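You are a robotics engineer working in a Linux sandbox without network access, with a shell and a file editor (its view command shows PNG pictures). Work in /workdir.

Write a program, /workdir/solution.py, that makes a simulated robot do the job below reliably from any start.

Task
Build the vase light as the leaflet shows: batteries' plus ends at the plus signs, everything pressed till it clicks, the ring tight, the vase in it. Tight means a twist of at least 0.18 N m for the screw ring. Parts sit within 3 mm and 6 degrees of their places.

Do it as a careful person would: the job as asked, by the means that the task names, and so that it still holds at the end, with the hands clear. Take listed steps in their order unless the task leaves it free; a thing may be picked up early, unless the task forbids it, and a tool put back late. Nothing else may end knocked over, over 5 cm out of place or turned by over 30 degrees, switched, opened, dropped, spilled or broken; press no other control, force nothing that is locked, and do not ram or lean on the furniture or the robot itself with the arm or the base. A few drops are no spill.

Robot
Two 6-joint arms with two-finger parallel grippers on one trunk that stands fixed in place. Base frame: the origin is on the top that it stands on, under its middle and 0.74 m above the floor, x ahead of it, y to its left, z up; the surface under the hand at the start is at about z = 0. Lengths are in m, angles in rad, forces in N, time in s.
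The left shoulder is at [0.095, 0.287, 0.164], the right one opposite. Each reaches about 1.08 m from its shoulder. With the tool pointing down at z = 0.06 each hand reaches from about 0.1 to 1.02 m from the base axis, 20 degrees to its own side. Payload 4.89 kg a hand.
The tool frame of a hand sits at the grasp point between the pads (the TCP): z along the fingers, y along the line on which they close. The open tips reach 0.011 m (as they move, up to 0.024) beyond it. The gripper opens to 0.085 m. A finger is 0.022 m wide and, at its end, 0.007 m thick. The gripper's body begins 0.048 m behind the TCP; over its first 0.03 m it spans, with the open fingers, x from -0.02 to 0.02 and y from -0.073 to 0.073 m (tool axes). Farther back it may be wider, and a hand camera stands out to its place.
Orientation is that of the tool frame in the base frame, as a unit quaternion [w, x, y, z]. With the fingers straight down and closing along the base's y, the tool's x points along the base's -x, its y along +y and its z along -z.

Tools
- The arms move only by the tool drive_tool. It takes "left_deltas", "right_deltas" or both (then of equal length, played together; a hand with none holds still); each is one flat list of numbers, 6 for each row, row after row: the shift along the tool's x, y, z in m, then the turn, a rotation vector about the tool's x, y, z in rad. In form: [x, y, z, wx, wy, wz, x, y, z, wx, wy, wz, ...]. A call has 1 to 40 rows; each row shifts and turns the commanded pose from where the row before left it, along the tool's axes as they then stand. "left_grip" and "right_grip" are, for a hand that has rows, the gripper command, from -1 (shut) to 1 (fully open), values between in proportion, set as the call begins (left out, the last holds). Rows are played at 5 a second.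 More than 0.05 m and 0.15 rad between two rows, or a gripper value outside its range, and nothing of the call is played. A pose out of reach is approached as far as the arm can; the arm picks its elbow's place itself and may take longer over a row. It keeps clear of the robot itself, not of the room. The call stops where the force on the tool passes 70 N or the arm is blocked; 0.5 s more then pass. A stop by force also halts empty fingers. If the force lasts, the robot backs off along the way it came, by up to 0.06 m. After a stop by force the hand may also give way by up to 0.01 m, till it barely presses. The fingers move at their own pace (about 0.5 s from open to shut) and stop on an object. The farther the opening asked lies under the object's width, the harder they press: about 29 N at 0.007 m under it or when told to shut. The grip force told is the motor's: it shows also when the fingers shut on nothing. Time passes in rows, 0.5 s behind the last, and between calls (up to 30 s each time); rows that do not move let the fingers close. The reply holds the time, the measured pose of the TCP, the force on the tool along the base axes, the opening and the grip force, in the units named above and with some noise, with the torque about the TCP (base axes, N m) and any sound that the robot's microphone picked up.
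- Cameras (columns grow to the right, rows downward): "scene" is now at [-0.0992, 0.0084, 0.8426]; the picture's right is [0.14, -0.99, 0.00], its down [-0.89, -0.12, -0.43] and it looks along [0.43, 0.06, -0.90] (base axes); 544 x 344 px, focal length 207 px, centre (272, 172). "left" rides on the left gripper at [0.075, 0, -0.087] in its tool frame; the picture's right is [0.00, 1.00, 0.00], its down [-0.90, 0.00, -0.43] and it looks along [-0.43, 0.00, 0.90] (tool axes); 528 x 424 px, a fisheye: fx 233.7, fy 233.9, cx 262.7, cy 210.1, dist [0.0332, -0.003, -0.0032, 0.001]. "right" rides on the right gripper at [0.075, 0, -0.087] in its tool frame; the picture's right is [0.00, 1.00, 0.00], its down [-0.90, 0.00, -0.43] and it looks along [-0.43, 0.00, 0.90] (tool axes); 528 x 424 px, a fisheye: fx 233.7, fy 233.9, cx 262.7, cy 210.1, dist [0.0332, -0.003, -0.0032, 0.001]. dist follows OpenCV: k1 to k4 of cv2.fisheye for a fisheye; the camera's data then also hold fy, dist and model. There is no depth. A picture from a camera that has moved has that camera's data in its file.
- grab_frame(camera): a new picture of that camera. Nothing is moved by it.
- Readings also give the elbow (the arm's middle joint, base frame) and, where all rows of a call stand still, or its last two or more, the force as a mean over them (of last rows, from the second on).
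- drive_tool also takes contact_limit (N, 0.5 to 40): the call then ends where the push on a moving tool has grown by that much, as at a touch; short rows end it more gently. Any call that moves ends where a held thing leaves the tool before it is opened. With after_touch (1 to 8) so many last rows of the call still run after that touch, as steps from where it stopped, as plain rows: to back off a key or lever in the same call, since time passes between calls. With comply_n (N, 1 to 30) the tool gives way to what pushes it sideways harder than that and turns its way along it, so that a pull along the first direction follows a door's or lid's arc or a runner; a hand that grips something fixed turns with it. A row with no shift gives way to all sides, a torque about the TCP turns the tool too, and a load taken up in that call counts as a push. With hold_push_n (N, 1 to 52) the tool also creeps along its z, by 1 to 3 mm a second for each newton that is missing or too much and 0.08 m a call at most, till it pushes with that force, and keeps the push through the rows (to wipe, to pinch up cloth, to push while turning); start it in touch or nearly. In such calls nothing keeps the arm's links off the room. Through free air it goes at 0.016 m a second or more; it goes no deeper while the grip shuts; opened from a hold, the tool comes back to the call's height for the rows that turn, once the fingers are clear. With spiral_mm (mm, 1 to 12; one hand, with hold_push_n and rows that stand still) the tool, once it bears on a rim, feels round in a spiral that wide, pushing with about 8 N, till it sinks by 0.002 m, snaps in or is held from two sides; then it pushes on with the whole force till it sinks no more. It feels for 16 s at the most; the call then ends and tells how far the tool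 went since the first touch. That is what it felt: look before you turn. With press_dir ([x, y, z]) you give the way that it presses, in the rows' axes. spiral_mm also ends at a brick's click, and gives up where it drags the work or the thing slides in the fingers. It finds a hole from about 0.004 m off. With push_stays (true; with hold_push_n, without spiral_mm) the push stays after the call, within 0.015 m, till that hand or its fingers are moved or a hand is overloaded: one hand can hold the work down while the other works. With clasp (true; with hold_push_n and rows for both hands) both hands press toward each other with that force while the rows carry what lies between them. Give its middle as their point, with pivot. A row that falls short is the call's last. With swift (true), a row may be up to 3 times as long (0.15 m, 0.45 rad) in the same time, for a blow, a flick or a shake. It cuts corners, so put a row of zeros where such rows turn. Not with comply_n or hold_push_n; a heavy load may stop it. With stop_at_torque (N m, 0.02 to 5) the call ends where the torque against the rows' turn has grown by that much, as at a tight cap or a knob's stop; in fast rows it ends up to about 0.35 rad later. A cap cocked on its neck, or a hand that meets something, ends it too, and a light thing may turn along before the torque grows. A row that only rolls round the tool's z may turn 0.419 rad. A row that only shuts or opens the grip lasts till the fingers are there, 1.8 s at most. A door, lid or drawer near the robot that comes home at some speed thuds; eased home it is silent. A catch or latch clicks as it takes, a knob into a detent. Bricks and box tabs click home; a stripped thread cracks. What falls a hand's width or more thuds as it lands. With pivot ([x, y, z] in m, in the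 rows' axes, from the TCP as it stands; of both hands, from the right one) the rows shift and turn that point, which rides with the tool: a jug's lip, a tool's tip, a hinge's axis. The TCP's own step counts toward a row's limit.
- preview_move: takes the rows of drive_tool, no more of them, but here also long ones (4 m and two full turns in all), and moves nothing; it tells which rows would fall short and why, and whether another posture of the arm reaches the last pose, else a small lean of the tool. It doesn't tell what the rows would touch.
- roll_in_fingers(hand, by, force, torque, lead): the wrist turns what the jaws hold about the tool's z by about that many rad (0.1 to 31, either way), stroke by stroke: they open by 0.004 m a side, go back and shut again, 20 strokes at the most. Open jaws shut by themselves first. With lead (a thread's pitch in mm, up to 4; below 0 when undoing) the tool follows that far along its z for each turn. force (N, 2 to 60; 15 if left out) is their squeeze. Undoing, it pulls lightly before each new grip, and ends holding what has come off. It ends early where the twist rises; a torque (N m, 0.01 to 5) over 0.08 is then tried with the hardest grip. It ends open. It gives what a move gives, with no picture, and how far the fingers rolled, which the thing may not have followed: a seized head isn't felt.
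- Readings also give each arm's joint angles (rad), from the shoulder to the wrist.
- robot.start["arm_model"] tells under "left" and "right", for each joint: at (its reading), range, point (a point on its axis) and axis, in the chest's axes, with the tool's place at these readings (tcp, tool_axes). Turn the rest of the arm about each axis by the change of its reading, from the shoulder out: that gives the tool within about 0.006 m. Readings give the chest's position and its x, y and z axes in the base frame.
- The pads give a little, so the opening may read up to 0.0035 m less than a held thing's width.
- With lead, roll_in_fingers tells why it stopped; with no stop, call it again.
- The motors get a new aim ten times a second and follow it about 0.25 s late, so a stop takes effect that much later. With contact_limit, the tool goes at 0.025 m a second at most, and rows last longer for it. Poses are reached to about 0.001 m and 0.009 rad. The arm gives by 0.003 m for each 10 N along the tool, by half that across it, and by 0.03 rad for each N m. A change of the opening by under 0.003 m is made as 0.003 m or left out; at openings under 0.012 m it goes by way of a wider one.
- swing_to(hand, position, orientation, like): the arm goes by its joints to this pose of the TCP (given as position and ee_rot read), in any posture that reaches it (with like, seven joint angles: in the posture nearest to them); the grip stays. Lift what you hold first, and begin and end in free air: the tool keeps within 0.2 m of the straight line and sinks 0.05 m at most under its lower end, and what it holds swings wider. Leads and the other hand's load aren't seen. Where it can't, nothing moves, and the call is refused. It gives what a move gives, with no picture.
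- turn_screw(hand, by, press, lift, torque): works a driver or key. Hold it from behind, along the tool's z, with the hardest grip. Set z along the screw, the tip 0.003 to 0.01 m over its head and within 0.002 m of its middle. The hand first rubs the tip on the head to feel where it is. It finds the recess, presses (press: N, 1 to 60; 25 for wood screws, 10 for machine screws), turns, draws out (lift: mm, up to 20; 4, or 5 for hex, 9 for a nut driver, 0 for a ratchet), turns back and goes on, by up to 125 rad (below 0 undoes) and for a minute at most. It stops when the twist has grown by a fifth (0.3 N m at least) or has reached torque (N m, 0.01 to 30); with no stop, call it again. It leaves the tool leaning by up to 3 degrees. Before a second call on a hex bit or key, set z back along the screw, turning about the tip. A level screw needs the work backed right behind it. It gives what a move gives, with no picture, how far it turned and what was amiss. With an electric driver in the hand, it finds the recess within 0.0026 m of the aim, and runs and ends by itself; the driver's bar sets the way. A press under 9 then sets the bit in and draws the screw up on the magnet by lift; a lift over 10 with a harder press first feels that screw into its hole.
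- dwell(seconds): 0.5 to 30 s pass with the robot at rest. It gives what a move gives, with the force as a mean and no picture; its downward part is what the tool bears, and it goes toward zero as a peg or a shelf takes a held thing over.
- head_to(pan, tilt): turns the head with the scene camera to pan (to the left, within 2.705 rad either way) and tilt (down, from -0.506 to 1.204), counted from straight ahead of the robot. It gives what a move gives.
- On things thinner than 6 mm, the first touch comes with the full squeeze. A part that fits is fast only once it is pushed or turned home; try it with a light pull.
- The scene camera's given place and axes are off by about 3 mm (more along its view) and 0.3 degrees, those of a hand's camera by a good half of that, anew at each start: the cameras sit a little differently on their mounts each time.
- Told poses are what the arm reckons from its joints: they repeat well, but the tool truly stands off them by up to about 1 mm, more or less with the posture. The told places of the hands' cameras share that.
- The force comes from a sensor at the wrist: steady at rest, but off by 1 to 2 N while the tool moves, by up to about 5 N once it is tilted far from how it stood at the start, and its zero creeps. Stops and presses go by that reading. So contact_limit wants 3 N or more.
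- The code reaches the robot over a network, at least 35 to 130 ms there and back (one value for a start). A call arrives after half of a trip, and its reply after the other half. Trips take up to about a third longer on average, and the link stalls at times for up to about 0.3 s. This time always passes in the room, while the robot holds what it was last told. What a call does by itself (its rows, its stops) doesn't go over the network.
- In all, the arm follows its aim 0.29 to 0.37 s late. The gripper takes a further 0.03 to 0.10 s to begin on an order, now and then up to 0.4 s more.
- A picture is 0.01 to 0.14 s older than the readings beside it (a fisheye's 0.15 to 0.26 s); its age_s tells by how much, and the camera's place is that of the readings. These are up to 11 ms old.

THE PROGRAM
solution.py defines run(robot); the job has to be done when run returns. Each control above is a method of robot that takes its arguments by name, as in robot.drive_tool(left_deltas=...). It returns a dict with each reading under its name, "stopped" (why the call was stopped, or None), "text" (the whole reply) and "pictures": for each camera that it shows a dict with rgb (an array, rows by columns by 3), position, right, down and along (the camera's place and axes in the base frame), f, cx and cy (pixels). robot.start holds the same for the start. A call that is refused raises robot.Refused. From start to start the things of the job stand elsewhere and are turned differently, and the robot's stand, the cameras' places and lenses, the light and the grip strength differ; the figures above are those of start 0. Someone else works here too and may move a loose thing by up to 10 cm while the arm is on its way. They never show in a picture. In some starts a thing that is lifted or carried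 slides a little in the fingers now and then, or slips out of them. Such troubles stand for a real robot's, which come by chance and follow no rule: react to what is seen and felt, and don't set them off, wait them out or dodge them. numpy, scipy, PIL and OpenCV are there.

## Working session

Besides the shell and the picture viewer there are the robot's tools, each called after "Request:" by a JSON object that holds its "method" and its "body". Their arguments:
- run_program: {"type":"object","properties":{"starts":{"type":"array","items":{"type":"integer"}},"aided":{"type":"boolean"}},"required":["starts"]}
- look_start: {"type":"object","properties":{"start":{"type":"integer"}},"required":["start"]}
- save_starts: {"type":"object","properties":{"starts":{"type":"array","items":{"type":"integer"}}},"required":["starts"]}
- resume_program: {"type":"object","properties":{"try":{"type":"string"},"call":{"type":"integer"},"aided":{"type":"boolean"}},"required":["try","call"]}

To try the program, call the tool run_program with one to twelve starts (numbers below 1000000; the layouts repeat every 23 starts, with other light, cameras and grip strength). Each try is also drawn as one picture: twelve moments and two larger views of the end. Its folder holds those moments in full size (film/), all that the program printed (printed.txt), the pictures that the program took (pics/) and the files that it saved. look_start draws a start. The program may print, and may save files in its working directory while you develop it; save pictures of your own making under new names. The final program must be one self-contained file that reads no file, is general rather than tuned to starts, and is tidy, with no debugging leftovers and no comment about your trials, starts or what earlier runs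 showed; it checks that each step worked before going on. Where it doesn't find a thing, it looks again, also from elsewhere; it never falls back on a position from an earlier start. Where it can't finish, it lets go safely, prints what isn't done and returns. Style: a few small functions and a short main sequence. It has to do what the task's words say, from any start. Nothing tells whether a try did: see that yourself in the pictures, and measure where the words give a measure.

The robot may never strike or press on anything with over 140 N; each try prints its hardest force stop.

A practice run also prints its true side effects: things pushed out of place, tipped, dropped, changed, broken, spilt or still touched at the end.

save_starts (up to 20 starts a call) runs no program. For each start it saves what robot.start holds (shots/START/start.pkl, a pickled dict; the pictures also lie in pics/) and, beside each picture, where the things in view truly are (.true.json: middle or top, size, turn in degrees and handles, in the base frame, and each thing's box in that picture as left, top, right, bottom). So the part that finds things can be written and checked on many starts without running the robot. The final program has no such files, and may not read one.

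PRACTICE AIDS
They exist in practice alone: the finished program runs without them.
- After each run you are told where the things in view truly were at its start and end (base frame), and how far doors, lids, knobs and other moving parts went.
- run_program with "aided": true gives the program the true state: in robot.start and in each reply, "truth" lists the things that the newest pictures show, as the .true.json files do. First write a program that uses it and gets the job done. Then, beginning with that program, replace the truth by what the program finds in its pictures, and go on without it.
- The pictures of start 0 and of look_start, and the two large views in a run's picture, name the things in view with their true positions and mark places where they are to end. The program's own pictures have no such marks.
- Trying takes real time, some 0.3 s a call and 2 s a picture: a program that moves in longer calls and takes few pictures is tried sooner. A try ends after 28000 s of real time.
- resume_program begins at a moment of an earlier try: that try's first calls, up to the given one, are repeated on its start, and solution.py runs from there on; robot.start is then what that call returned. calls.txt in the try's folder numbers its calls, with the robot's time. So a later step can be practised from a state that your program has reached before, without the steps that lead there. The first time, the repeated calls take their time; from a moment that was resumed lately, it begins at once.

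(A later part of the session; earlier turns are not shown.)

Request:
{"method": "run_program", "body": {"starts": [244,250,255,256,257,258,259,260], "aided": true}}

```text
start 244: the program ran to its end; ended at 987 s after 538 calls; force stops 0; side effects: none; picture: runs/026_start244/film.png
truly, at the start (base frame, m): walnut plinth middle [0.347, 0.206, 0.021], turned -135.0 degrees; diffuser cap middle [0.203, 0.133, 0.008], turned -125.0 degrees; orange bud vase middle [0.071, 0.115, 0.058], turned 80.0 degrees; battery middle [0.668, 0.399, 0.015], turned -100.0 degrees; battery middle [0.66, 0.356, 0.015], turned -100.0 degrees; battery cover middle [0.257, 0.394, 0.01], turned 81.0 degrees; lamp puck middle [0.122, 0.02, 0.012], turned -137.0 degrees; screw ring middle [0.186, 0.31, 0.016], turned 128.0 degrees; dimmer knob middle [0.53, 0.596, 0.009], turned -16.0 degrees; leaflet middle [0.483, 0.002, 0.133], turned -140.0 degrees
truly, at the end (base frame, m): walnut plinth middle [0.346, 0.206, 0.021], turned -135.0 degrees; diffuser cap middle [0.311, 0.154, 0.05], turned -155.0 degrees; orange bud vase middle [0.071, 0.115, 0.058], turned 80.0 degrees; battery cover middle [0.392, 0.234, 0.037], turned 45.0 degrees; screw ring middle [0.311, 0.154, 0.052], turned 150.0 degrees; dimmer knob middle [0.255, 0.274, 0.009], turned -127.0 degrees; leaflet middle [0.483, 0.002, 0.133], turned -140.0 degrees
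first battery: the first battery is not in the fingers
first battery: the first battery is not in the fingers
DROP:  battery cover [0.26 0.4  0.14]
battery cover: the battery cover is not in the fingers
DROP:  dimmer knob [0.44 0.29 0.2 ]
dimmer knob: the dimmer knob is not in the fingers
dimmer knob: the dimmer knob does not go in
dimmer knob: the dimmer knob does not go in
dimmer knob: the dimmer knob does not go in
dimmer knob: the dimmer knob does not go in
dimmer knob: the dimmer knob does not go in
dimmer knob: the dimmer knob does not go in
dimmer knob: the dimmer knob does not go in
dimmer knob: the dimmer knob does not go in
dimmer knob: the dimmer knob does not go in
dimmer knob: the dimmer knob does not go in
dimmer knob: the dimmer knob does not go in
Not in place: dimmer knob, vase
cpu 36.6

start 250: the program ran to its end; ended at 620 s after 354 calls; force stops 0; side effects: none; picture: runs/026_start250/film.png
truly, at the start (base frame, m): walnut plinth middle [0.322, 0.316, 0.021], turned -68.0 degrees; diffuser cap middle [0.311, 0.117, 0.008], turned -172.0 degrees; orange bud vase middle [0.244, 0.174, 0.058], turned 128.0 degrees; battery middle [0.595, 0.42, 0.015], turned -145.0 degrees; battery middle [0.559, 0.395, 0.015], turned -145.0 degrees; battery cover middle [0.433, 0.446, 0.01], turned -85.0 degrees; lamp puck middle [0.012, 0.124, 0.012], turned 45.0 degrees; screw ring middle [0.142, 0.289, 0.016], turned -64.0 degrees; dimmer knob middle [0.475, 0.243, 0.009], turned 170.0 degrees; leaflet middle [0.451, 0.004, 0.133], turned -128.0 degrees; cell holder middle [0.578, 0.408, 0.006], turned -145.0 degrees
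truly, at the end (base frame, m): walnut plinth middle [0.321, 0.316, 0.021], turned -68.0 degrees; diffuser cap middle [0.355, 0.262, 0.05], turned -105.0 degrees; orange bud vase middle [0.355, 0.262, 0.118], turned -102.0 degrees; battery cover middle [0.313, 0.368, 0.037], turned -68.0 degrees; screw ring middle [0.355, 0.263, 0.052], turned 99.0 degrees; dimmer knob middle [0.292, 0.291, 0.039], turned 129.0 degrees; leaflet middle [0.451, 0.004, 0.133], turned -128.0 degrees; cell holder middle [0.578, 0.408, 0.005], turned -145.0 degrees
DROP:  first battery [0.6  0.42 0.11]
first battery: the first battery is not in the fingers
DROP:  second battery [0.56 0.39 0.11]
second battery: the second battery is not in the fingers
second battery: it is not home
second battery fingertips:  -0.2 True
DROP:  vase [0.3  0.19 0.29]
vase: the vase is not in the fingers
vase: it has fallen over
cpu 27.9

start 255: the program ran to its end; ended at 538 s after 283 calls; force stops 0; side effects: none; picture: runs/026_start255/film.png
truly, at the start (base frame, m): walnut plinth middle [0.179, -0.071, 0.021], turned -161.0 degrees; diffuser cap middle [0.162, -0.364, 0.008], turned 15.0 degrees; orange bud vase middle [0.355, -0.116, 0.058], turned -180.0 degrees; battery middle [0.214, 0.216, 0.015], turned -82.0 degrees; battery middle [0.22, 0.172, 0.015], turned -82.0 degrees; battery cover middle [0.326, 0.136, 0.01], turned 167.0 degrees; lamp puck middle [0.33, -0.3, 0.012], turned -126.0 degrees; screw ring middle [0.314, -0.369, 0.016], turned -177.0 degrees; leaflet middle [0.559, -0.285, 0.133], turned -78.0 degrees; cell holder middle [0.217, 0.195, 0.006], turned -82.0 degrees
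truly, at the end (base frame, m): walnut plinth middle [0.178, -0.07, 0.021], turned -162.0 degrees; diffuser cap middle [0.123, -0.102, 0.05], turned 102.0 degrees; orange bud vase middle [0.122, -0.1, 0.118], turned 71.0 degrees; battery cover middle [0.231, -0.066, 0.037], turned -162.0 degrees; screw ring middle [0.123, -0.101, 0.052], turned -51.0 degrees; dimmer knob middle [0.155, -0.04, 0.039], turned -72.0 degrees; cell holder middle [0.217, 0.195, 0.006], turned -82.0 degrees
DROP:  vase [ 0.28 -0.09  0.29]
vase: the vase is not in the fingers
vase: it has fallen over
cpu 25.5

start 256: the program ran to its end; ended at 454 s after 249 calls; force stops 0; side effects: vl cell1 on the floor; picture: runs/026_start256/film.png
truly, at the start (base frame, m): walnut plinth middle [0.5, 0.378, 0.021], turned 144.0 degrees; diffuser cap middle [0.405, 0.142, 0.008], turned 142.0 degrees; orange bud vase middle [0.213, 0.16, 0.058], turned 147.0 degrees; battery middle [0.581, 0.548, 0.015], turned -116.0 degrees; battery middle [0.562, 0.508, 0.015], turned -116.0 degrees; battery cover middle [0.32, 0.469, 0.01], turned 126.0 degrees; lamp puck middle [0.313, 0.256, 0.012], turned 126.0 degrees; screw ring middle [0.116, 0.076, 0.016], turned 75.0 degrees; dimmer knob middle [0.404, 0.559, 0.009], turned -18.0 degrees; leaflet middle [0.484, -0.04, 0.133], turned -146.0 degrees; cell holder middle [0.572, 0.529, 0.006], turned -116.0 degrees
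truly, at the end (base frame, m): walnut plinth middle [0.5, 0.378, 0.021], turned 144.0 degrees; diffuser cap middle [0.405, 0.142, 0.008], turned 142.0 degrees; orange bud vase middle [0.213, 0.16, 0.058], turned 147.0 degrees; battery middle [0.581, 0.548, 0.015], turned -116.0 degrees; battery cover middle [0.32, 0.469, 0.01], turned 126.0 degrees; lamp puck middle [0.313, 0.256, 0.012], turned 126.0 degrees; screw ring middle [0.116, 0.076, 0.016], turned 75.0 degrees; dimmer knob middle [0.404, 0.559, 0.009], turned -18.0 degrees; corner post middle [-0.057, -0.106, 0.054], turned -135.0 degrees
DROP:  first battery [0.58 0.39 0.19]
first battery: the first battery is not in the fingers
first battery: the first battery is nowhere to be seen
first battery: the first battery is nowhere to be seen
first battery: the first battery is nowhere to be seen
first battery: the first battery is nowhere to be seen
first battery: the first battery is nowhere to be seen
first battery: the first battery is nowhere to be seen
first battery: the first battery is nowhere to be seen
first battery: the first battery is nowhere to be seen
first battery: the first battery is nowhere to be seen
first battery: the first battery is nowhere to be seen
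first battery: the first battery is nowhere to be seen
Not in place: first battery, second battery, battery cover, lamp puck, diffuser cap, screw ring, dimmer knob, vase
cpu 45.1

start 257: the program ran to its end; ended at 903 s after 525 calls; force stops 0; side effects: none; picture: runs/026_start257/film.png
truly, at the start (base frame, m): walnut plinth middle [0.248, -0.095, 0.021], turned -21.0 degrees; diffuser cap middle [0.414, -0.172, 0.008], turned 26.0 degrees; orange bud vase middle [0.393, -0.352, 0.058], turned 9.0 degrees; battery middle [0.217, 0.249, 0.015], turned -97.0 degrees; battery middle [0.212, 0.205, 0.015], turned -97.0 degrees; battery cover middle [0.2, 0.428, 0.01], turned -87.0 degrees; lamp puck middle [0.211, 0.053, 0.012], turned -147.0 degrees; screw ring middle [0.05, -0.129, 0.016], turned -169.0 degrees; dimmer knob middle [0.325, 0.402, 0.009], turned -62.0 degrees; leaflet middle [0.634, -0.122, 0.133], turned -99.0 degrees
truly, at the end (base frame, m): walnut plinth middle [0.248, -0.094, 0.021], turned -22.0 degrees; diffuser cap middle [0.31, -0.106, 0.05], turned 49.0 degrees; orange bud vase middle [0.393, -0.352, 0.058], turned 9.0 degrees; battery cover middle [0.204, -0.064, 0.037], turned 158.0 degrees; screw ring middle [0.053, -0.147, 0.028], turned 102.0 degrees; dimmer knob middle [0.325, 0.402, 0.009], turned -62.0 degrees; leaflet middle [0.634, -0.122, 0.133], turned -99.0 degrees
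DROP:  first battery [0.21 0.02 0.2 ]
first battery: the first battery is not in the fingers
DROP:  second battery [0.24 0.12 0.2 ]
second battery: the second battery is not in the fingers
DROP:  screw ring [ 0.   -0.19  0.14]
screw ring: the screw ring is not in the fingers
screw ring: the screw ring is nowhere to be seen
screw ring: the screw ring is nowhere to be seen
screw ring: the screw ring is nowhere to be seen
screw ring: the screw ring is nowhere to be seen
screw ring: the screw ring is nowhere to be seen
not seen screw ring
not seen screw ring
screw ring: the screw ring is not in the fingers
not seen screw ring
screw ring: the screw ring is nowhere to be seen
screw ring: the screw ring is nowhere to be seen
screw ring: the screw ring is nowhere to be seen
not seen screw ring
not seen screw ring
not seen screw ring
not seen screw ring
not seen screw ring
screw ring: the screw ring is nowhere to be seen
screw ring: the screw ring is nowhere to be seen
Not in place: screw ring, dimmer knob, vase
cpu 74.9

start 258: the program ran to its end; ended at 786 s after 416 calls; force stops 0; side effects: none; picture: runs/026_start258/film.png
truly, at the start (base frame, m): walnut plinth middle [0.325, 0.311, 0.021], turned -51.0 degrees; diffuser cap middle [0.316, 0.124, 0.008], turned 101.0 degrees; orange bud vase middle [0.207, -0.108, 0.058], turned 54.0 degrees; battery middle [0.429, 0.559, 0.015], turned -110.0 degrees; battery middle [0.414, 0.517, 0.015], turned -110.0 degrees; battery cover middle [0.242, 0.606, 0.01], turned -4.0 degrees; lamp puck middle [0.114, 0.215, 0.012], turned 172.0 degrees; screw ring middle [0.128, 0.014, 0.016], turned -178.0 degrees; dimmer knob middle [0.277, 0.493, 0.009], turned -161.0 degrees; leaflet middle [0.612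, 0.182, 0.133], turned -77.0 degrees; corner post middle [0.285, -0.265, 0.054], turned -90.0 degrees; corner post middle [0.285, -0.315, 0.054], turned -90.0 degrees
truly, at the end (base frame, m): walnut plinth middle [0.253, 0.267, 0.021], turned -51.0 degrees; diffuser cap middle [0.302, 0.226, 0.05], turned 80.0 degrees; orange bud vase middle [0.302, 0.225, 0.118], turned 2.0 degrees; battery cover middle [0.23, 0.315, 0.037], turned 129.0 degrees; screw ring middle [0.302, 0.226, 0.052], turned -149.0 degrees; dimmer knob middle [0.233, 0.235, 0.039], turned 108.0 degrees; leaflet middle [0.613, 0.182, 0.133], turned -78.0 degrees
DROP:  second battery [0.36 0.4  0.14]
second battery: the second battery is not in the fingers
second battery: it is not home
second battery fingertips:  -1.2 True
DROP:  battery cover [0.37 0.46 0.2 ]
battery cover: the battery cover is not in the fingers
DROP:  screw ring [0.13 0.01 0.14]
screw ring: the screw ring is not in the fingers
DROP:  dimmer knob [0.3  0.5  0.14]
dimmer knob: the dimmer knob is not in the fingers
DROP:  vase [0.34 0.24 0.25]
vase: the vase is not in the fingers
not seen vase
vase: it has fallen over
cpu 41.7

start 259: the program ran to its end; ended at 664 s after 372 calls; force stops 0; side effects: none; picture: runs/026_start259/film.png
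truly, at the start (base frame, m): walnut plinth middle [0.23, 0.377, 0.021], turned -138.0 degrees; diffuser cap middle [0.058, 0.299, 0.008], turned 121.0 degrees; orange bud vase middle [0.212, 0.018, 0.058], turned -68.0 degrees; battery middle [0.308, 0.66, 0.015], turned -75.0 degrees; battery middle [0.319, 0.617, 0.015], turned -75.0 degrees; battery cover middle [0.112, 0.628, 0.01], turned 14.0 degrees; lamp puck middle [0.244, 0.195, 0.012], turned -107.0 degrees; screw ring middle [0.086, 0.145, 0.016], turned 63.0 degrees; dimmer knob middle [0.171, 0.772, 0.009], turned -83.0 degrees; lantern roof middle [0.41, -0.27, 0.028], turned -90.0 degrees; cell holder middle [0.313, 0.64, 0.006], turned -75.0 degrees; corner post middle [0.285, -0.265, 0.054], turned -90.0 degrees; corner post middle [0.285, -0.315, 0.054], turned -90.0 degrees; corner post middle [0.285, -0.215, 0.054], turned -90.0 degrees; corner post middle [0.285, -0.165, 0.054], turned -90.0 degrees
truly, at the end (base frame, m): walnut plinth middle [0.268, 0.353, 0.021], turned -140.0 degrees; orange bud vase middle [0.228, 0.303, 0.118], turned -98.0 degrees; battery cover middle [0.315, 0.377, 0.037], turned 40.0 degrees; screw ring middle [0.228, 0.303, 0.052], turned 96.0 degrees; dimmer knob middle [0.236, 0.372, 0.039], turned -153.0 degrees
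DROP:  first battery [0.36 0.42 0.19]
first battery: the first battery is not in the fingers
DROP:  second battery [0.43 0.48 0.18]
second battery: the second battery is not in the fingers
DROP:  screw ring [0.2  0.28 0.18]
screw ring: the screw ring is not in the fingers
dimmer knob: the dimmer knob is not in the fingers
DROP:  vase [0.21 0.02 0.22]
vase: the vase is not in the fingers
cpu 49.6

start 260: the program ran to its end; ended at 715 s after 369 calls; force stops 0; side effects: none; picture: runs/026_start260/film.png
truly, at the start (base frame, m): walnut plinth middle [0.284, 0.398, 0.021], turned -58.0 degrees; diffuser cap middle [0.414, 0.176, 0.008], turned 105.0 degrees; orange bud vase middle [0.119, -0.05, 0.058], turned -54.0 degrees; battery middle [0.616, 0.537, 0.015], turned -129.0 degrees; battery middle [0.588, 0.503, 0.015], turned -129.0 degrees; battery cover middle [0.531, 0.331, 0.01], turned -31.0 degrees; lamp puck middle [0.276, 0.043, 0.012], turned 179.0 degrees; screw ring middle [0.112, 0.067, 0.016], turned -85.0 degrees; dimmer knob middle [0.41, 0.495, 0.009], turned 143.0 degrees; leaflet middle [0.506, 0.034, 0.133], turned -128.0 degrees; cell holder middle [0.603, 0.521, 0.006], turned -129.0 degrees
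truly, at the end (base frame, m): walnut plinth middle [0.271, 0.346, 0.021], turned -58.0 degrees; diffuser cap middle [0.315, 0.299, 0.05], turned 76.0 degrees; orange bud vase middle [0.032, -0.245, 0.028], turned -112.0 degrees; battery cover middle [0.254, 0.396, 0.037], turned -58.0 degrees; screw ring middle [0.314, 0.299, 0.052], turned 117.0 degrees; dimmer knob middle [0.247, 0.316, 0.039], turned 100.0 degrees; cell holder middle [0.603, 0.521, 0.006], turned -128.0 degrees; corner post middle [-0.057, -0.106, 0.054], turned -135.0 degrees
DROP:  first battery [0.59 0.5  0.15]
first battery: the first battery is not in the fingers
first battery: the first battery is not in the fingers
DROP:  battery cover [0.53 0.33 0.14]
battery cover: the battery cover is not in the fingers
DROP:  vase [0.28 0.3  0.34]
vase: the vase is not in the fingers
vase: the vase is nowhere to be seen
vase: it has fallen over
vase: the right arm finds no free way
vase: the right arm finds no free way
vase: no hand gets at the toppled-vase
vase: no hand gets at the toppled-vase
vase: no hand gets at the toppled-vase
vase: no hand gets at the toppled-vase
vase: no hand gets at the toppled-vase
vase: no hand gets at the toppled-vase
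vase: no hand gets at the toppled-vase
Not in place: vase
cpu 56.8
```

```bash
cd /workdir; export OMP_NUM_THREADS=1; grep -A12 "DROP:  dimmer" runs/026_start244/log.txt | grep -E "pic|moved|seen" | cut -c1-150; grep -A8 "DROP:  screw" runs/026_start257/log.txt | grep -E "pic|moved|seen" | cut -c1-150;  grep -B6 -A12 "fallen over" runs/026_start260/log.txt | cut -c1-150; grep -E "DROP|moved (battery cover|screw|lamp|diff|dimm|orange)" runs/026*/log.txt | grep -A1 DROP | grep moved | cut -c10-150
```

```text
#235 pic left dimmer knob ['look_at', 'search']
      moved dimmer knob ([0.53, 0.596, 0.009], -16.0, 0) -> ([0.41, 0.321, 0.009], 127.0, 180)
      seen pli(-1.1 0.8 0.0d) vas(0.6 -2.6) kno+NEW[0.411 0.322 0.   ](0.1 -1.6)
#237 pic left dimmer knob ['home_in', 'take', 'fetch']
      seen pli(-0.6 -0.7 0.0d) kno(1.6 -0.5)
#239 pic left dimmer knob ['home_in', 'take', 'fetch']
#197 pic left screw ring ['look_at', 'search']
      moved screw ring ([0.003, -0.188, 0.016], -163.0, 0) -> ([0.061, -0.152, 0.028], 127.0, 90)
      seen pli(-0.8 -2.9 -0.0d)
#366 pic left vase ['look_at', 'search']
      seen
#367 t712 l stand_aside<travel<look_at n9 [0.4763, 0.8216, 0.2292] F [0.3, -0.3, 0.2] w 0.0851 0.1
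#368 t715 r travel<look_at<search n12 [0.0462, 0.1625, 0.3601] F [0.1, 1.1, 0.0] w 0.0851 0.0
#369 pic right vase ['look_at', 'search']
      seen
vase: it has fallen over
vase: the right arm finds no free way
vase: the right arm finds no free way
vase: no hand gets at the toppled-vase
vase: no hand gets at the toppled-vase
vase: no hand gets at the toppled-vase
vase: no hand gets at the toppled-vase
vase: no hand gets at the toppled-vase
vase: no hand gets at the toppled-vase
vase: no hand gets at the toppled-vase
Not in place: vase
cpu 56.8
start244/log.txt:      moved battery cover ([0.42, 0.263, 0.083], 45.0, 0) -> ([0.392, 0.235, 0.037], 45.0, 0)
start244/log.txt:      moved dimmer knob ([0.53, 0.596, 0.009], -16.0, 0) -> ([0.41, 0.321, 0.009], 127.0, 180)
start250/log.txt:      moved battery cover ([0.328, 0.333, 0.081], -68.0, 0) -> ([0.313, 0.369, 0.037], -67.0, 0)
start250/log.txt:      moved orange bud vase ([0.244, 0.174, 0.058], 128.0, 0) -> ([0.247, 0.111, 0.028], 148.0, 90)
start255/log.txt:      moved orange bud vase ([0.355, -0.116, 0.058], -180.0, 0) -> ([0.338, -0.209, 0.028], -151.0, 90)
start257/log.txt:      moved battery cover ([0.2, 0.428, 0.01], -87.0, 0) -> ([0.366, 0.498, 0.01], -90.0, 0)
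start257/log.txt:      moved screw ring ([0.003, -0.188, 0.016], -163.0, 0) -> ([0.061, -0.152, 0.028], 127.0, 90)
start258/log.txt:      moved battery cover ([0.242, 0.606, 0.01], -4.0, 0) -> ([0.359, 0.45, 0.01], -20.0, 0)
start258/log.txt:      moved screw ring ([0.128, 0.014, 0.016], -178.0, 0) -> ([0.127, 0.005, 0.016], -180.0, 0)
start258/log.txt:      moved dimmer knob ([0.277, 0.493, 0.009], -161.0, 0) -> ([0.295, 0.509, 0.009], -154.0, 0)
start258/log.txt:      moved orange bud vase ([0.339, 0.242, 0.267], 18.0, 0) -> ([0.435, 0.294, 0.028], -74.0, 88)
start259/log.txt:      moved battery cover ([0.112, 0.628, 0.01], 14.0, 0) -> ([0.07, 0.738, 0.01], -53.0, 0)
start259/log.txt:      moved screw ring ([0.198, 0.277, 0.202], 107.0, 0) -> ([0.069, 0.154, 0.016], 110.0, 0)
start259/log.txt:      moved orange bud vase ([0.204, 0.334, 0.163], -98.0, 1) -> ([0.228, 0.303, 0.118], -98.0, 0)
start260/log.txt:      moved battery cover ([0.531, 0.331, 0.01], -31.0, 0) -> ([0.203, 0.167, 0.01], -37.0, 0)
start260/log.txt:      moved orange bud vase ([0.119, -0.05, 0.058], -54.0, 0) -> ([0.032, -0.245, 0.028], -112.0, 90)
```

```bash
cd /workdir; ls; wc -l src/*.py; cat dev/build.sh; cat src/a_head.py src/b_kit.py
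```

```text
dev
log.txt
pics
runs
shots
solution.py
src
src_v1
src_v2
start0
tab.py
   68 src/a_head.py
   56 src/b_kit.py
   94 src/c_body.py
  324 src/d_see.py
  167 src/e_room.py
  255 src/f_arm.py
  382 src/g_job.py
 1346 total
#!/bin/bash
# build.sh [spy|drop|final]
cd /workdir; cat src/*.py > solution.py
[ "$1" = final ] && sed -i '/# DEBUG$/d' solution.py
[ "$1" != final ] && cat dev/hook.py >> solution.py
[ "$1" = drop ] && cat dev/drop.py >> solution.py
python3 -c "import ast;ast.parse(open('solution.py').read())"; wc -l solution.py
"""Builds the vase light: batteries, cover, lamp puck, diffuser cap, screw ring, knob and vase.

Lengths are in m, angles in rad, forces in N. A pose is a 4 x 4 matrix in the base frame; a
thing's own frame lies under its middle, with x along its length.
"""
from dataclasses import dataclass, replace
from functools import cache, cached_property, partial
from itertools import product

import cv2
import numpy as np
from numpy.linalg import inv, norm
from scipy.ndimage import map_coordinates
from scipy.sparse.csgraph import dijkstra
from scipy.spatial import ConvexHull
from scipy.spatial.distance import cdist
from scipy.spatial.transform import Rotation


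class Trouble(Exception):
    """A step did not work."""


# ---------------------------------------------------------------------------- poses

RANDOM = np.random.default_rng(0)
UP = np.array([0.0, 0.0, 1.0])
TOOL_DOWN = np.diag([-1.0, 1.0, -1.0, 1.0])


def frame(position, rotation):
    result = np.zeros(rotation.shape[:-2] + (4, 4))
    result[..., :3, :3], result[..., :3, 3], result[..., 3, 3] = rotation, position, 1.0
    return result


def pose(x=0.0, y=0.0, z=0.0, yaw=0.0, pitch=0.0):
    return frame([x, y, z], Rotation.from_euler("ZY", [yaw, pitch]).as_matrix())


def spins(count):
    return np.array([pose(yaw=yaw) for yaw in np.linspace(0, 2 * np.pi, count, endpoint=False)])


def transformed(by, points):
    return points @ np.swapaxes(by[..., :3, :3], -1, -2) + by[..., None, :3, 3]


def step_between(a, b):
    """The shift and the rotation vector that lead from pose a to pose b, along a's axes."""
    change = inv(a) @ b
    return np.concatenate([change[..., :3, 3], Rotation.from_matrix(change[..., :3, :3]).as_rotvec()], -1)


def stepped(a, step):
    return a @ frame(step[..., :3], Rotation.from_rotvec(step[..., 3:]).as_matrix())


def line(a, b, spacing=0.04):
    """Poses along the straight way from a to b, without a."""
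    step = step_between(a, b)
    count = int(max(norm(step[:3]) / spacing, norm(step[3:]) / 0.14)) + 1
    return stepped(a, np.outer(np.arange(1, count + 1) / count, step))


def apart(a, b):
    return norm(a[:2, 3] - b[:2, 3])

# ---------------------------------------------------------------------------- the kit

@dataclass(frozen=True)
class Part:
    name: str
    size: tuple             # length, width, height
    corner: float           # radius of the outline's corners
    grip_at: tuple          # where the TCP stands to hold it
    handle: tuple           # length and width of what the fingers close on
    seat: tuple = ()        # x, y, z and yaw of its place, in the plinth's frame
    rests: float = 0        # how high over its place it rests before it is pressed or screwed in

    @property
    def kind(self):
        return self.name.split()[-1]

    @property
    def clicks(self):
        return self.kind in ("battery", "cover", "puck", "knob")

    @property
    def is_round(self):
        return self.size[0] == self.size[1]

    def width_in(self, grip):
        return norm(grip[:2, 1] * self.handle)

    def opening_for(self, grip):
        return self.width_in(grip) + 0.013

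    def on(self, plinth):
        return plinth @ pose(*self.seat)

    def block(self, place):
        return place, self.size, self.corner


COLLAR, SHAFT, BAY = (0.062, 0.012), (0.012, -0.036), (-0.052, 0.012)
PLINTH = Part("plinth", (0.2, 0.11, 0.03), 0.008, (*COLLAR, 0.054), (0.051, 0.051))
# A battery's x points to its plus end.
BATTERY = Part("first battery", (0.05, 0.014, 0.014), 0, (0, 0, 0.028), (0.05, 0.014), (-0.068, 0.012, 0.012, np.pi / 2), 0.004)
SECOND_BATTERY = replace(BATTERY, name="second battery", seat=(-0.036, 0.012, 0.012, np.pi / 2))
COVER = Part("battery cover", (0.086, 0.061, 0.019), 0.004, (0, 0, 0.032), (0.03, 0.014), (*BAY, 0.027), 0.0015)
PUCK = Part("lamp puck", (0.032, 0.032, 0.023), 0.016, (0, 0, 0.037), (0.032, 0.032), (*COLLAR, 0.03), 0.009)
CAP = Part("diffuser cap", (0.041, 0.041, 0.015), 0.0205, (0, 0, 0.026), (0.041, 0.041), (*COLLAR, 0.042))
RING = Part("screw ring", (0.056, 0.056, 0.032), 0.028, (0, 0, 0.028), (0.055, 0.055), (*COLLAR, 0.036), 0.004)
KNOB = Part("dimmer knob", (0.022, 0.022, 0.017), 0.011, (0, 0, 0.027), (0.021, 0.021), (*SHAFT, 0.03), 0.0015)
VASE = Part("vase", (0.056, 0.056, 0.115), 0.028, (0, 0, 0.11), (0.034, 0.034), (*COLLAR, 0.06))
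TOPPLED = Part("toppled-vase", (0.115, 0.056, 0.056), 0.01, (-0.015, 0, 0.038), (0.115, 0.056))
LIES = pose(-0.057, 0, 0.035, pitch=1.71)   # the vase's own frame in that of the toppled vase
STEPS = [BATTERY, SECOND_BATTERY, COVER, PUCK, CAP, RING, KNOB, VASE]
THREAD_PITCH, THREAD_ANGLE = 0.002, 4 * np.pi
IN_HOLDER = 0.008   # how high the batteries lie in their holder
ON_PLINTH = 0.009   # what lies higher than this lies on the plinth
LEAFLET_LEAN = pose(pitch=0.52)
```

```bash
cd /workdir; cat src/g_job.py
```

```text
# ---------------------------------------------------------------------------- choosing grips and places

def best_of(merit):
    """The index of the best merit, or of one nearly as good, so that a second try differs from the first."""
    return np.unravel_index(np.argmax(merit + RANDOM.uniform(0, 0.5, merit.shape)), merit.shape)


def grips(part, lean=0.0, across=False):
    """Poses of the TCP in the part's frame; across also gives those over the handle's length."""
    count = 24 if part.handle[0] == part.handle[1] else 4 if across else 2
    return pose(*part.grip_at) @ spins(count) @ pose(z=-0.016, pitch=lean) @ pose(z=0.016) @ TOOL_DOWN


def rate_picks(arm, part, place, tools):
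    blocks = arm.room.blocks(without=[part, PLINTH] if place[2, 3] > ON_PLINTH else [part])
    return arm.rate(approach(place @ tools), blocks, max(part.opening_for(tool) for tool in tools))


def rate_seats(arm, part, plinth, tools):
    beside = [other.block(other.on(plinth)) for other in STEPS[STEPS.index(COVER):STEPS.index(part)] if other.seat[:2] != part.seat[:2]]
    merit = arm.rate(approach(part.on(plinth) @ tools), arm.room.blocks(without=[PLINTH, part]) + beside, part.width_in(tools[0]) + 0.012)
    return np.min([np.roll(merit, k) for k in range(6)], 0) if part == RING and len(tools) > 1 else merit  # room to turn it


def can_finish(arms, plinth):
    """Whether, with the plinth at this pose, some hand gets at the place of each part that is still to come."""
    return all(any(np.isfinite(rate_seats(arm, part, plinth, grips(part))).any() for arm in arms)
               for part in STEPS if part not in arms[0].room.fitted)


def direct_grip(arms, part, place, plinth):
    """The arm and the grip that can both take the part from this place and seat it, or None."""
    seats = np.array([rate_seats(arm, part, plinth, grips(part)) for arm in arms])
    merit = np.array([rate_picks(arm, part, place, grips(part)) for arm in arms])
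    merit += seats if part.kind == "battery" else seats.max(1, keepdims=True)
    which, grip = best_of(merit)
    return (arms[which], grips(part)[grip]) if np.isfinite(merit).any() else None


def best_grip(arms, part, place, tools):
    """The arm, and the one of these grips, that best take the part from this place; or None."""
    merit = np.array([rate_picks(arm, part, place, tools) for arm in arms])
    which, grip = best_of(merit)
    return (arms[which], tools[grip]) if np.isfinite(merit).any() else None


def any_grip(arms, part, place):
    """The arm and the most upright grip that can take the part from this place, if need be with the pads' edges."""
    for aside, lean in product((0, 0.008), (0, 0.2, 0.35, 0.5)):
        tools = np.concatenate([grips(part, a * lean, across=True) @ pose(b * aside) for a, b in product((-1, 1), repeat=2)])
        plan = best_grip(arms, part, place, tools[[part.width_in(tool) < 0.07 for tool in tools]])
        if plan:
            return plan
    raise Trouble(f"no hand gets at the {part.name}")


def free_spot(arm, suits=lambda spot: True):
    """A bare place on the table, near the hand, where it can set its load down and that suits."""
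    part = arm.load
    spots = [pose(*(arm.aim[:2, 3] + RANDOM.normal(0, 0.25, 2)), 0, RANDOM.uniform(-np.pi, np.pi)) for _ in range(2000)]
    for spot in sorted(spots, key=lambda spot: apart(spot, arm.aim)):
        if arm.room.is_bare(spot, part, 0.04) and rate_picks(arm, part, spot, inv(arm.held)[None])[0] > -2 and suits(spot):
            return spot
    raise Trouble(f"there is no free place for the {part.name}")


def plan_shift(arms):
    """An arm, a grip and a short, free slide of the plinth after which all parts can be seated."""
    room = arms[0].room
    start = room.places[PLINTH]
    slides = RANDOM.normal(0, [0.08, 0.08, 0.7], (1500, 3))
    for x, y, yaw in sorted(slides, key=lambda slide: norm(slide * [1, 1, 0.06])):
        way = line(start, start @ pose(x, y, yaw=yaw))
        if room.can_slide(way) and all(can_finish(arms, stepped(start, share * step_between(start, way[-1]))) for share in (1, 0.6)):
            merit = np.array([np.min([rate_picks(arm, PLINTH, place, grips(PLINTH)) for place in (start, *way)], 0) for arm in arms])
            if np.isfinite(merit).any():
                which, grip = best_of(merit)
                return arms[which], grips(PLINTH)[grip], way[-1]
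    raise Trouble("the plinth stands where the hands can't work on it")


# ---------------------------------------------------------------------------- taking and putting down

def lookouts(arm, goal, opening):
    """Two poses, in the goal's frame, to look at it from: where there is room, with the camera nearly over it."""
    for height in (HOVER, NEAR):
        offsets = np.array([pose(-aside, 0, -height) for aside in (0.04, 0.02, 0)])
        room = arm.clearance(joints_at(arm.hand, goal @ offsets), arm.room.blocks(), opening, arm.load)
        yield offsets[np.argmax(room >= min(0.008, room[-1] - 0.001))]


def home_in(arm, thing, goal, merit, opening=None):
    """Comes down to just short of goal(), looking at the thing twice; False if it is gone, or merit() rules the goal out."""
    planned = goal()
    high, low = lookouts(arm, planned, opening or arm.opening)

    def is_there():
        return arm.room.locate(arm, thing) and norm(step_between(planned, goal()) * [1, 1, 1, 0.1, 0.1, 0.1]) < 0.025

    arm.travel([planned @ high, planned @ low, *approach(planned)], opening)
    if is_there() and np.isfinite(merit()).any():
        arm.move(goal() @ low)
        if is_there():
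            arm.move(backed(goal(), NEAR))
            return True
        arm.move(planned @ high)
    return False


def take(arm, part, grip):
    """Grips the part; False if it is not where it was."""
    places = arm.room.places
    if not home_in(arm, part, lambda: places[part] @ grip, lambda: rate_picks(arm, part, places[part], grip[None]), part.opening_for(grip)):
        return False
    goal = places[part] @ grip
    arm.settle(backed(goal, FEEL_FROM))
    touched = arm.lower(goal, goal[:3, 2])
    if step_between(arm.tool, goal)[2] > 0.003 + 0.013 * norm(goal[:2, 2]) + 0.003 * (places[part][2, 3] > ON_PLINTH):
        arm.bar(goal)
        tips = [arm.tool @ pose(0, side * (arm.opening / 2 + 0.004), FINGERTIPS) for side in (-1, 1)]
        arm.room.snags += [(tip, (0.01, 0.002, 0.002), 0.0) for tip in tips if touched]
        raise Trouble(f"the fingers don't get down beside the {part.name}")
    arm.drive(opening=0.0, rest=1)
    arm.opening, arm.load, arm.held = part.width_in(grip), part, inv(goal) @ places.pop(part)
    arm.check_grip()
    arm.room.snags.clear()
    return True


def release(arm, rise):
    part = arm.load
    arm.room.places[part] = arm.tool @ arm.held
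    arm.load = None
    arm.drive(opening=arm.opening + (0.006 if part.kind == "battery" else 0.012), rest=1)
    arm.move(backed(arm.aim, rise))


def set_down(arm, spot):
    goal = spot @ inv(arm.held)
    arm.travel(approach(goal))
    arm.move(pose(z=FEEL_FROM) @ goal)
    arm.lower(pose(z=-0.012 - arm.slid()) @ goal, -UP)
    arm.check_grip()
    arm.held = inv(arm.tool) @ frame((arm.tool @ arm.held)[:3, 3] * [1, 1, 0], spot[:3, :3])
    release(arm, HOVER)


def shift_plinth(arms):
    arm, grip, goal = plan_shift(arms)
    if take(arm, PLINTH, grip):
        arm.drive(line(arm.aim, goal @ inv(arm.held), 0.012), rest=2)
        if RING in arm.room.fitted:     # it is held by the ring, which may have come loose
            tighten(arm)
        release(arm, HOVER)
        arm.room.locate(arm, PLINTH)


def stand_up(arms):
    """Takes the toppled vase slantwise and stands it on its foot; where there is no room for that, lays it elsewhere."""
    place = arms[0].room.places[TOPPLED]
    slanted = np.array([grips(TOPPLED, lean)[0] for lean in (0.75, 0.85, 0.95)])
    plan = best_grip(arms, TOPPLED, place, slanted)
    arm, grip = plan or any_grip(arms, TOPPLED, place)
    if take(arm, TOPPLED, grip):
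        arm.move(backed(arm.aim, HOVER))
        if plan:
            arm.load, arm.held = VASE, arm.held @ LIES
        set_down(arm, free_spot(arm, lambda spot: plan or best_grip(arms, TOPPLED, spot, slanted)))


def fetch(arms, part):
    """Ends with the part in a hand that can seat it; what stands awkwardly is first moved."""
    room = arms[0].room
    for _ in range(8):
        place, plinth = room.search(arms, part), room.search(arms, PLINTH)
        if not can_finish(arms, plinth):
            shift_plinth(arms)
            continue
        plan = place[2, 3] < ON_PLINTH and direct_grip(arms, part, place, plinth)
        arm, grip = plan or any_grip(arms, part, place)
        if take(arm, part, grip):
            arm.move(backed(arm.aim, HOVER))
            if plan:
                return arm
            set_down(arm, free_spot(arm, lambda spot: direct_grip(arms, part, spot, plinth)))
    raise Trouble(f"the {part.name} could not be picked up")


# ---------------------------------------------------------------------------- screwing the ring on

def roll_range(arm):
    """How far the hand can roll back and ahead where it stands."""
    angles = np.linspace(-6, 6, 121)
    joints = joints_at(arm.hand, arm.aim) - np.outer(angles, np.eye(6)[5])
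    room = arm.clearance(joints, arm.room.blocks(without=[PLINTH]), arm.opening + 0.012, other=arm.other.spheres()[0])
    blocked = angles[room < min(0.001, room[60] - 0.002)]
    return blocked[blocked < 0].max(initial=-6) + 0.1, blocked[blocked > 0].min(initial=6) - 0.1


def run_down(arm):
    """Turns the ring, which stands on its thread, stroke by stroke till it meets its stop; False if it meets none."""
    start, turned, angle = arm.aim, 0.0, 0.0
    first, last = roll_range(arm)

    def turn_to(goal, pace, press, **options):
        stroke = np.linspace(angle, goal, int(abs(goal - angle) / pace) + 2)[1:]
        sunk = np.minimum(turned + np.maximum(stroke - angle, 0), THREAD_ANGLE) * THREAD_PITCH / (2 * np.pi)
        stopped = arm.drive([start @ pose(z=z + press, yaw=a) for a, z in zip(stroke, sunk)], **options)
        return joints_at(arm.hand, start)[5] - joints_at(arm.hand, arm.aim)[5], stopped

    for _ in range(40):
        if angle > last - 0.3:
            arm.drive(opening=RING.handle[0] + 0.012, rest=1)
            angle, _ = turn_to(first, 0.4, 0)
            arm.drive(opening=0.0, rest=1)
            arm.opening = RING.handle[0]
            arm.check_grip()
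        quick = THREAD_ANGLE - 1.3 - turned
        goal, pace = (min(last, angle + quick), 0.3) if quick > 0.3 else (last, 0.08)
        now, stopped = turn_to(goal, pace, 0.0015, stop_at_torque=0.12)
        turned, angle = turned + now - angle, now
        print("ring", round(turned, 2), round(angle, 2), arm.read("moment"), arm.read("contact_force"))  # DEBUG
        if stopped and (last - angle > 0.3 or turned > THREAD_ANGLE + 4):
            return True
        if turned > THREAD_ANGLE + 6:
            break
    return False


def tighten(arm):
    """Twists the ring in small steps, bearing down on it so that the plinth stays; tells whether it is tight."""
    arm.drive([backed(arm.aim, -0.005)], rest=2)
    for _ in range(7):
        arm.drive([arm.aim @ pose(yaw=0.04)], rest=2)
        print("tighten", arm.read("moment"), arm.read("contact_force"))  # DEBUG
        if arm.read("moment")[2] > 0.32:
            break
    twist = arm.read("moment")[2]
    arm.drive([backed(arm.aim, 0.005)])
    return twist > 0.25


# ---------------------------------------------------------------------------- fitting

def over_seat(arm, part, tools, opening=None):
    """Comes to just over the part's seat, with one of the poses tools() in the part's frame; gives the pose at home."""
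    room = arm.room
    for _ in range(4):
        plinth = room.search([arm], PLINTH)
        merit = rate_seats(arm, part, plinth, tools())
        if np.isinf(merit).all():
            break
        if part == RING:    # rolled back, for a long first stroke
            merit += 3 * np.nan_to_num(joints_at(arm.hand, part.on(plinth) @ tools())[:, 5])
        best, = best_of(merit)

        def home():
            return part.on(room.places[PLINTH]) @ tools()[best]

        if home_in(arm, PLINTH, home, lambda: rate_seats(arm, part, room.places[PLINTH], tools())[best], opening):
            return home()
    raise Trouble(f"the {arm.hand} hand can't get over the place of the {part.name}")


def seat(arm):
    """Puts the load in its place and presses it in; tells whether it is home."""
    room, part = arm.room, arm.load
    turns = spins(24 if part.is_round else 2 if part == COVER else 1)
    home = over_seat(arm, part, lambda: turns @ inv(arm.held))
    arm.settle(backed(home, FEEL_FROM))
    arm.clicked = False
    touched = arm.feel(FEEL_FROM + 0.006 + arm.slid(), 5, 0.002)
    print(part.name, "touch", (step_between(arm.tool, home)[:3] * 1000).round(1), touched)  # DEBUG
    if touched and not arm.clicked and (part.clicks or step_between(arm.tool, home)[2] > part.rests + 0.002):
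        arm.feel(step_between(arm.tool, home)[2] + 0.012, 22 if part.clicks else 6 if part == VASE else 12, 0.0012)
        print(part.name, "pressed", (step_between(arm.tool, home)[:3] * 1000).round(1), arm.clicked)  # DEBUG
    arm.check_grip()
    high = step_between(arm.tool, home)[2]
    if not (arm.clicked or touched and -0.005 - arm.slid() < high < part.rests + 0.004):
        raise Trouble(f"the {part.name} does not go in")
    if part.clicks and not arm.clicked and not (room.locate(arm, PLINTH) and apart(part.on(room.places[PLINTH]), home @ arm.held) < 0.004):
        raise Trouble(f"the {part.name} is not over its place")
    return finish(arm, arm.clicked or not part.clicks)


def finish(arm, is_home):
    """Lets go of a part that is in its place, after screwing it tight if it is the ring."""
    part = arm.load
    if part == RING:
        is_home = any(run_down(arm) and tighten(arm) for _ in range(2))
    release(arm, HOVER)
    if part == VASE and not arm.room.shows_in_seat(arm, part):
        print("The vase went into the ring, but the last picture does not show it there.")
    return is_home


def press_home(arms, part):
    """Presses a part that lies in its place with the shut fingertips; tells whether it is home."""
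    tips = pose(z=part.size[2] + FINGERTIPS - part.grip_at[2]) @ grips(part)
    arm = max(arms, key=lambda arm: rate_seats(arm, part, arm.room.places[PLINTH], tips).max())
    home = over_seat(arm, part, lambda: tips, 0.0)
    arm.settle(backed(home, part.rests + 0.008))
    arm.clicked = False
    touched = arm.feel(part.rests + 0.023, 30, 0.0012)
    high = step_between(arm.tool, home)[2]
    print(part.name, "fingertips: ", round(high * 1000, 1), arm.clicked)  # DEBUG
    arm.move(backed(home, HOVER))
    return arm.clicked or touched and abs(high) < 0.002


def fit_once(arms, part):
    """One try at a part, from wherever it is; tells whether it is home."""
    room = arms[0].room
    for _ in range(3):
        if TOPPLED in room.places:
            stand_up(arms)
    room.search(arms, PLINTH)
    place = room.search(arms, part)
    if not room.is_in_seat(part):
        return seat(fetch(arms, part))
    if part == RING:
        arm, grip = direct_grip(arms, part, place, room.places[PLINTH]) or any_grip(arms, part, place)
        return take(arm, part, grip) and finish(arm, False)
    return not part.clicks or press_home(arms, part)


def back_off(arms):
    for arm in arms:
        if arm.aim[2, 3] < 0.13 and not arm.load and arm.read("grasp_force") > 5 and arm.read("gripper_width") > 0.003:
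            arm.drive(opening=min(arm.read("gripper_width") + 0.008, OPEN), rest=1)
        if arm.load == PLINTH:
            release(arm, HOVER)
        arm.rise(0.2)


def put_back(arms):
    for arm in arms:
        if arm.load:
            set_down(arm, free_spot(arm))


def fit(arms, part, tried):
    room = arms[0].room
    back_off(arms)
    put_back(arms)
    if not fit_once(arms, part):
        raise Trouble("it is not home")
    room.places.pop(part, None)
    room.fitted.append(part)


def let_go(arms, tried):
    """Empties the hands, on a free place if there is one, else on what is under them."""
    back_off(arms)
    for arm in arms:
        if arm.load and tried > 1:
            arm.lower(pose(z=-arm.aim[2, 3]) @ arm.aim, -UP)
            release(arm, HOVER)
    put_back(arms)


def works(name, step, tries=12):
    """Repeats a step till it runs without trouble; tells whether it did."""
    for tried in range(tries):
        try:
            step(tried)
            return True
        except Exception as trouble:
            print(f"{name}: {trouble}")
            if not isinstance(trouble, Trouble): import traceback; print(traceback.format_exc())  # DEBUG
    return False


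def run(robot):
    room = Room(robot)
    room.arms = arms = [Arm(robot, hand, room) for hand in SIDE]
    arms[0].other, arms[1].other = arms[1], arms[0]
    if not (works("survey", room.survey) and all(works(part.name, partial(fit, arms, part)) for part in STEPS)):
        works("letting go", partial(let_go, arms), 4)
        print("Not in place:", ", ".join(part.name for part in STEPS if part not in room.fitted))
```

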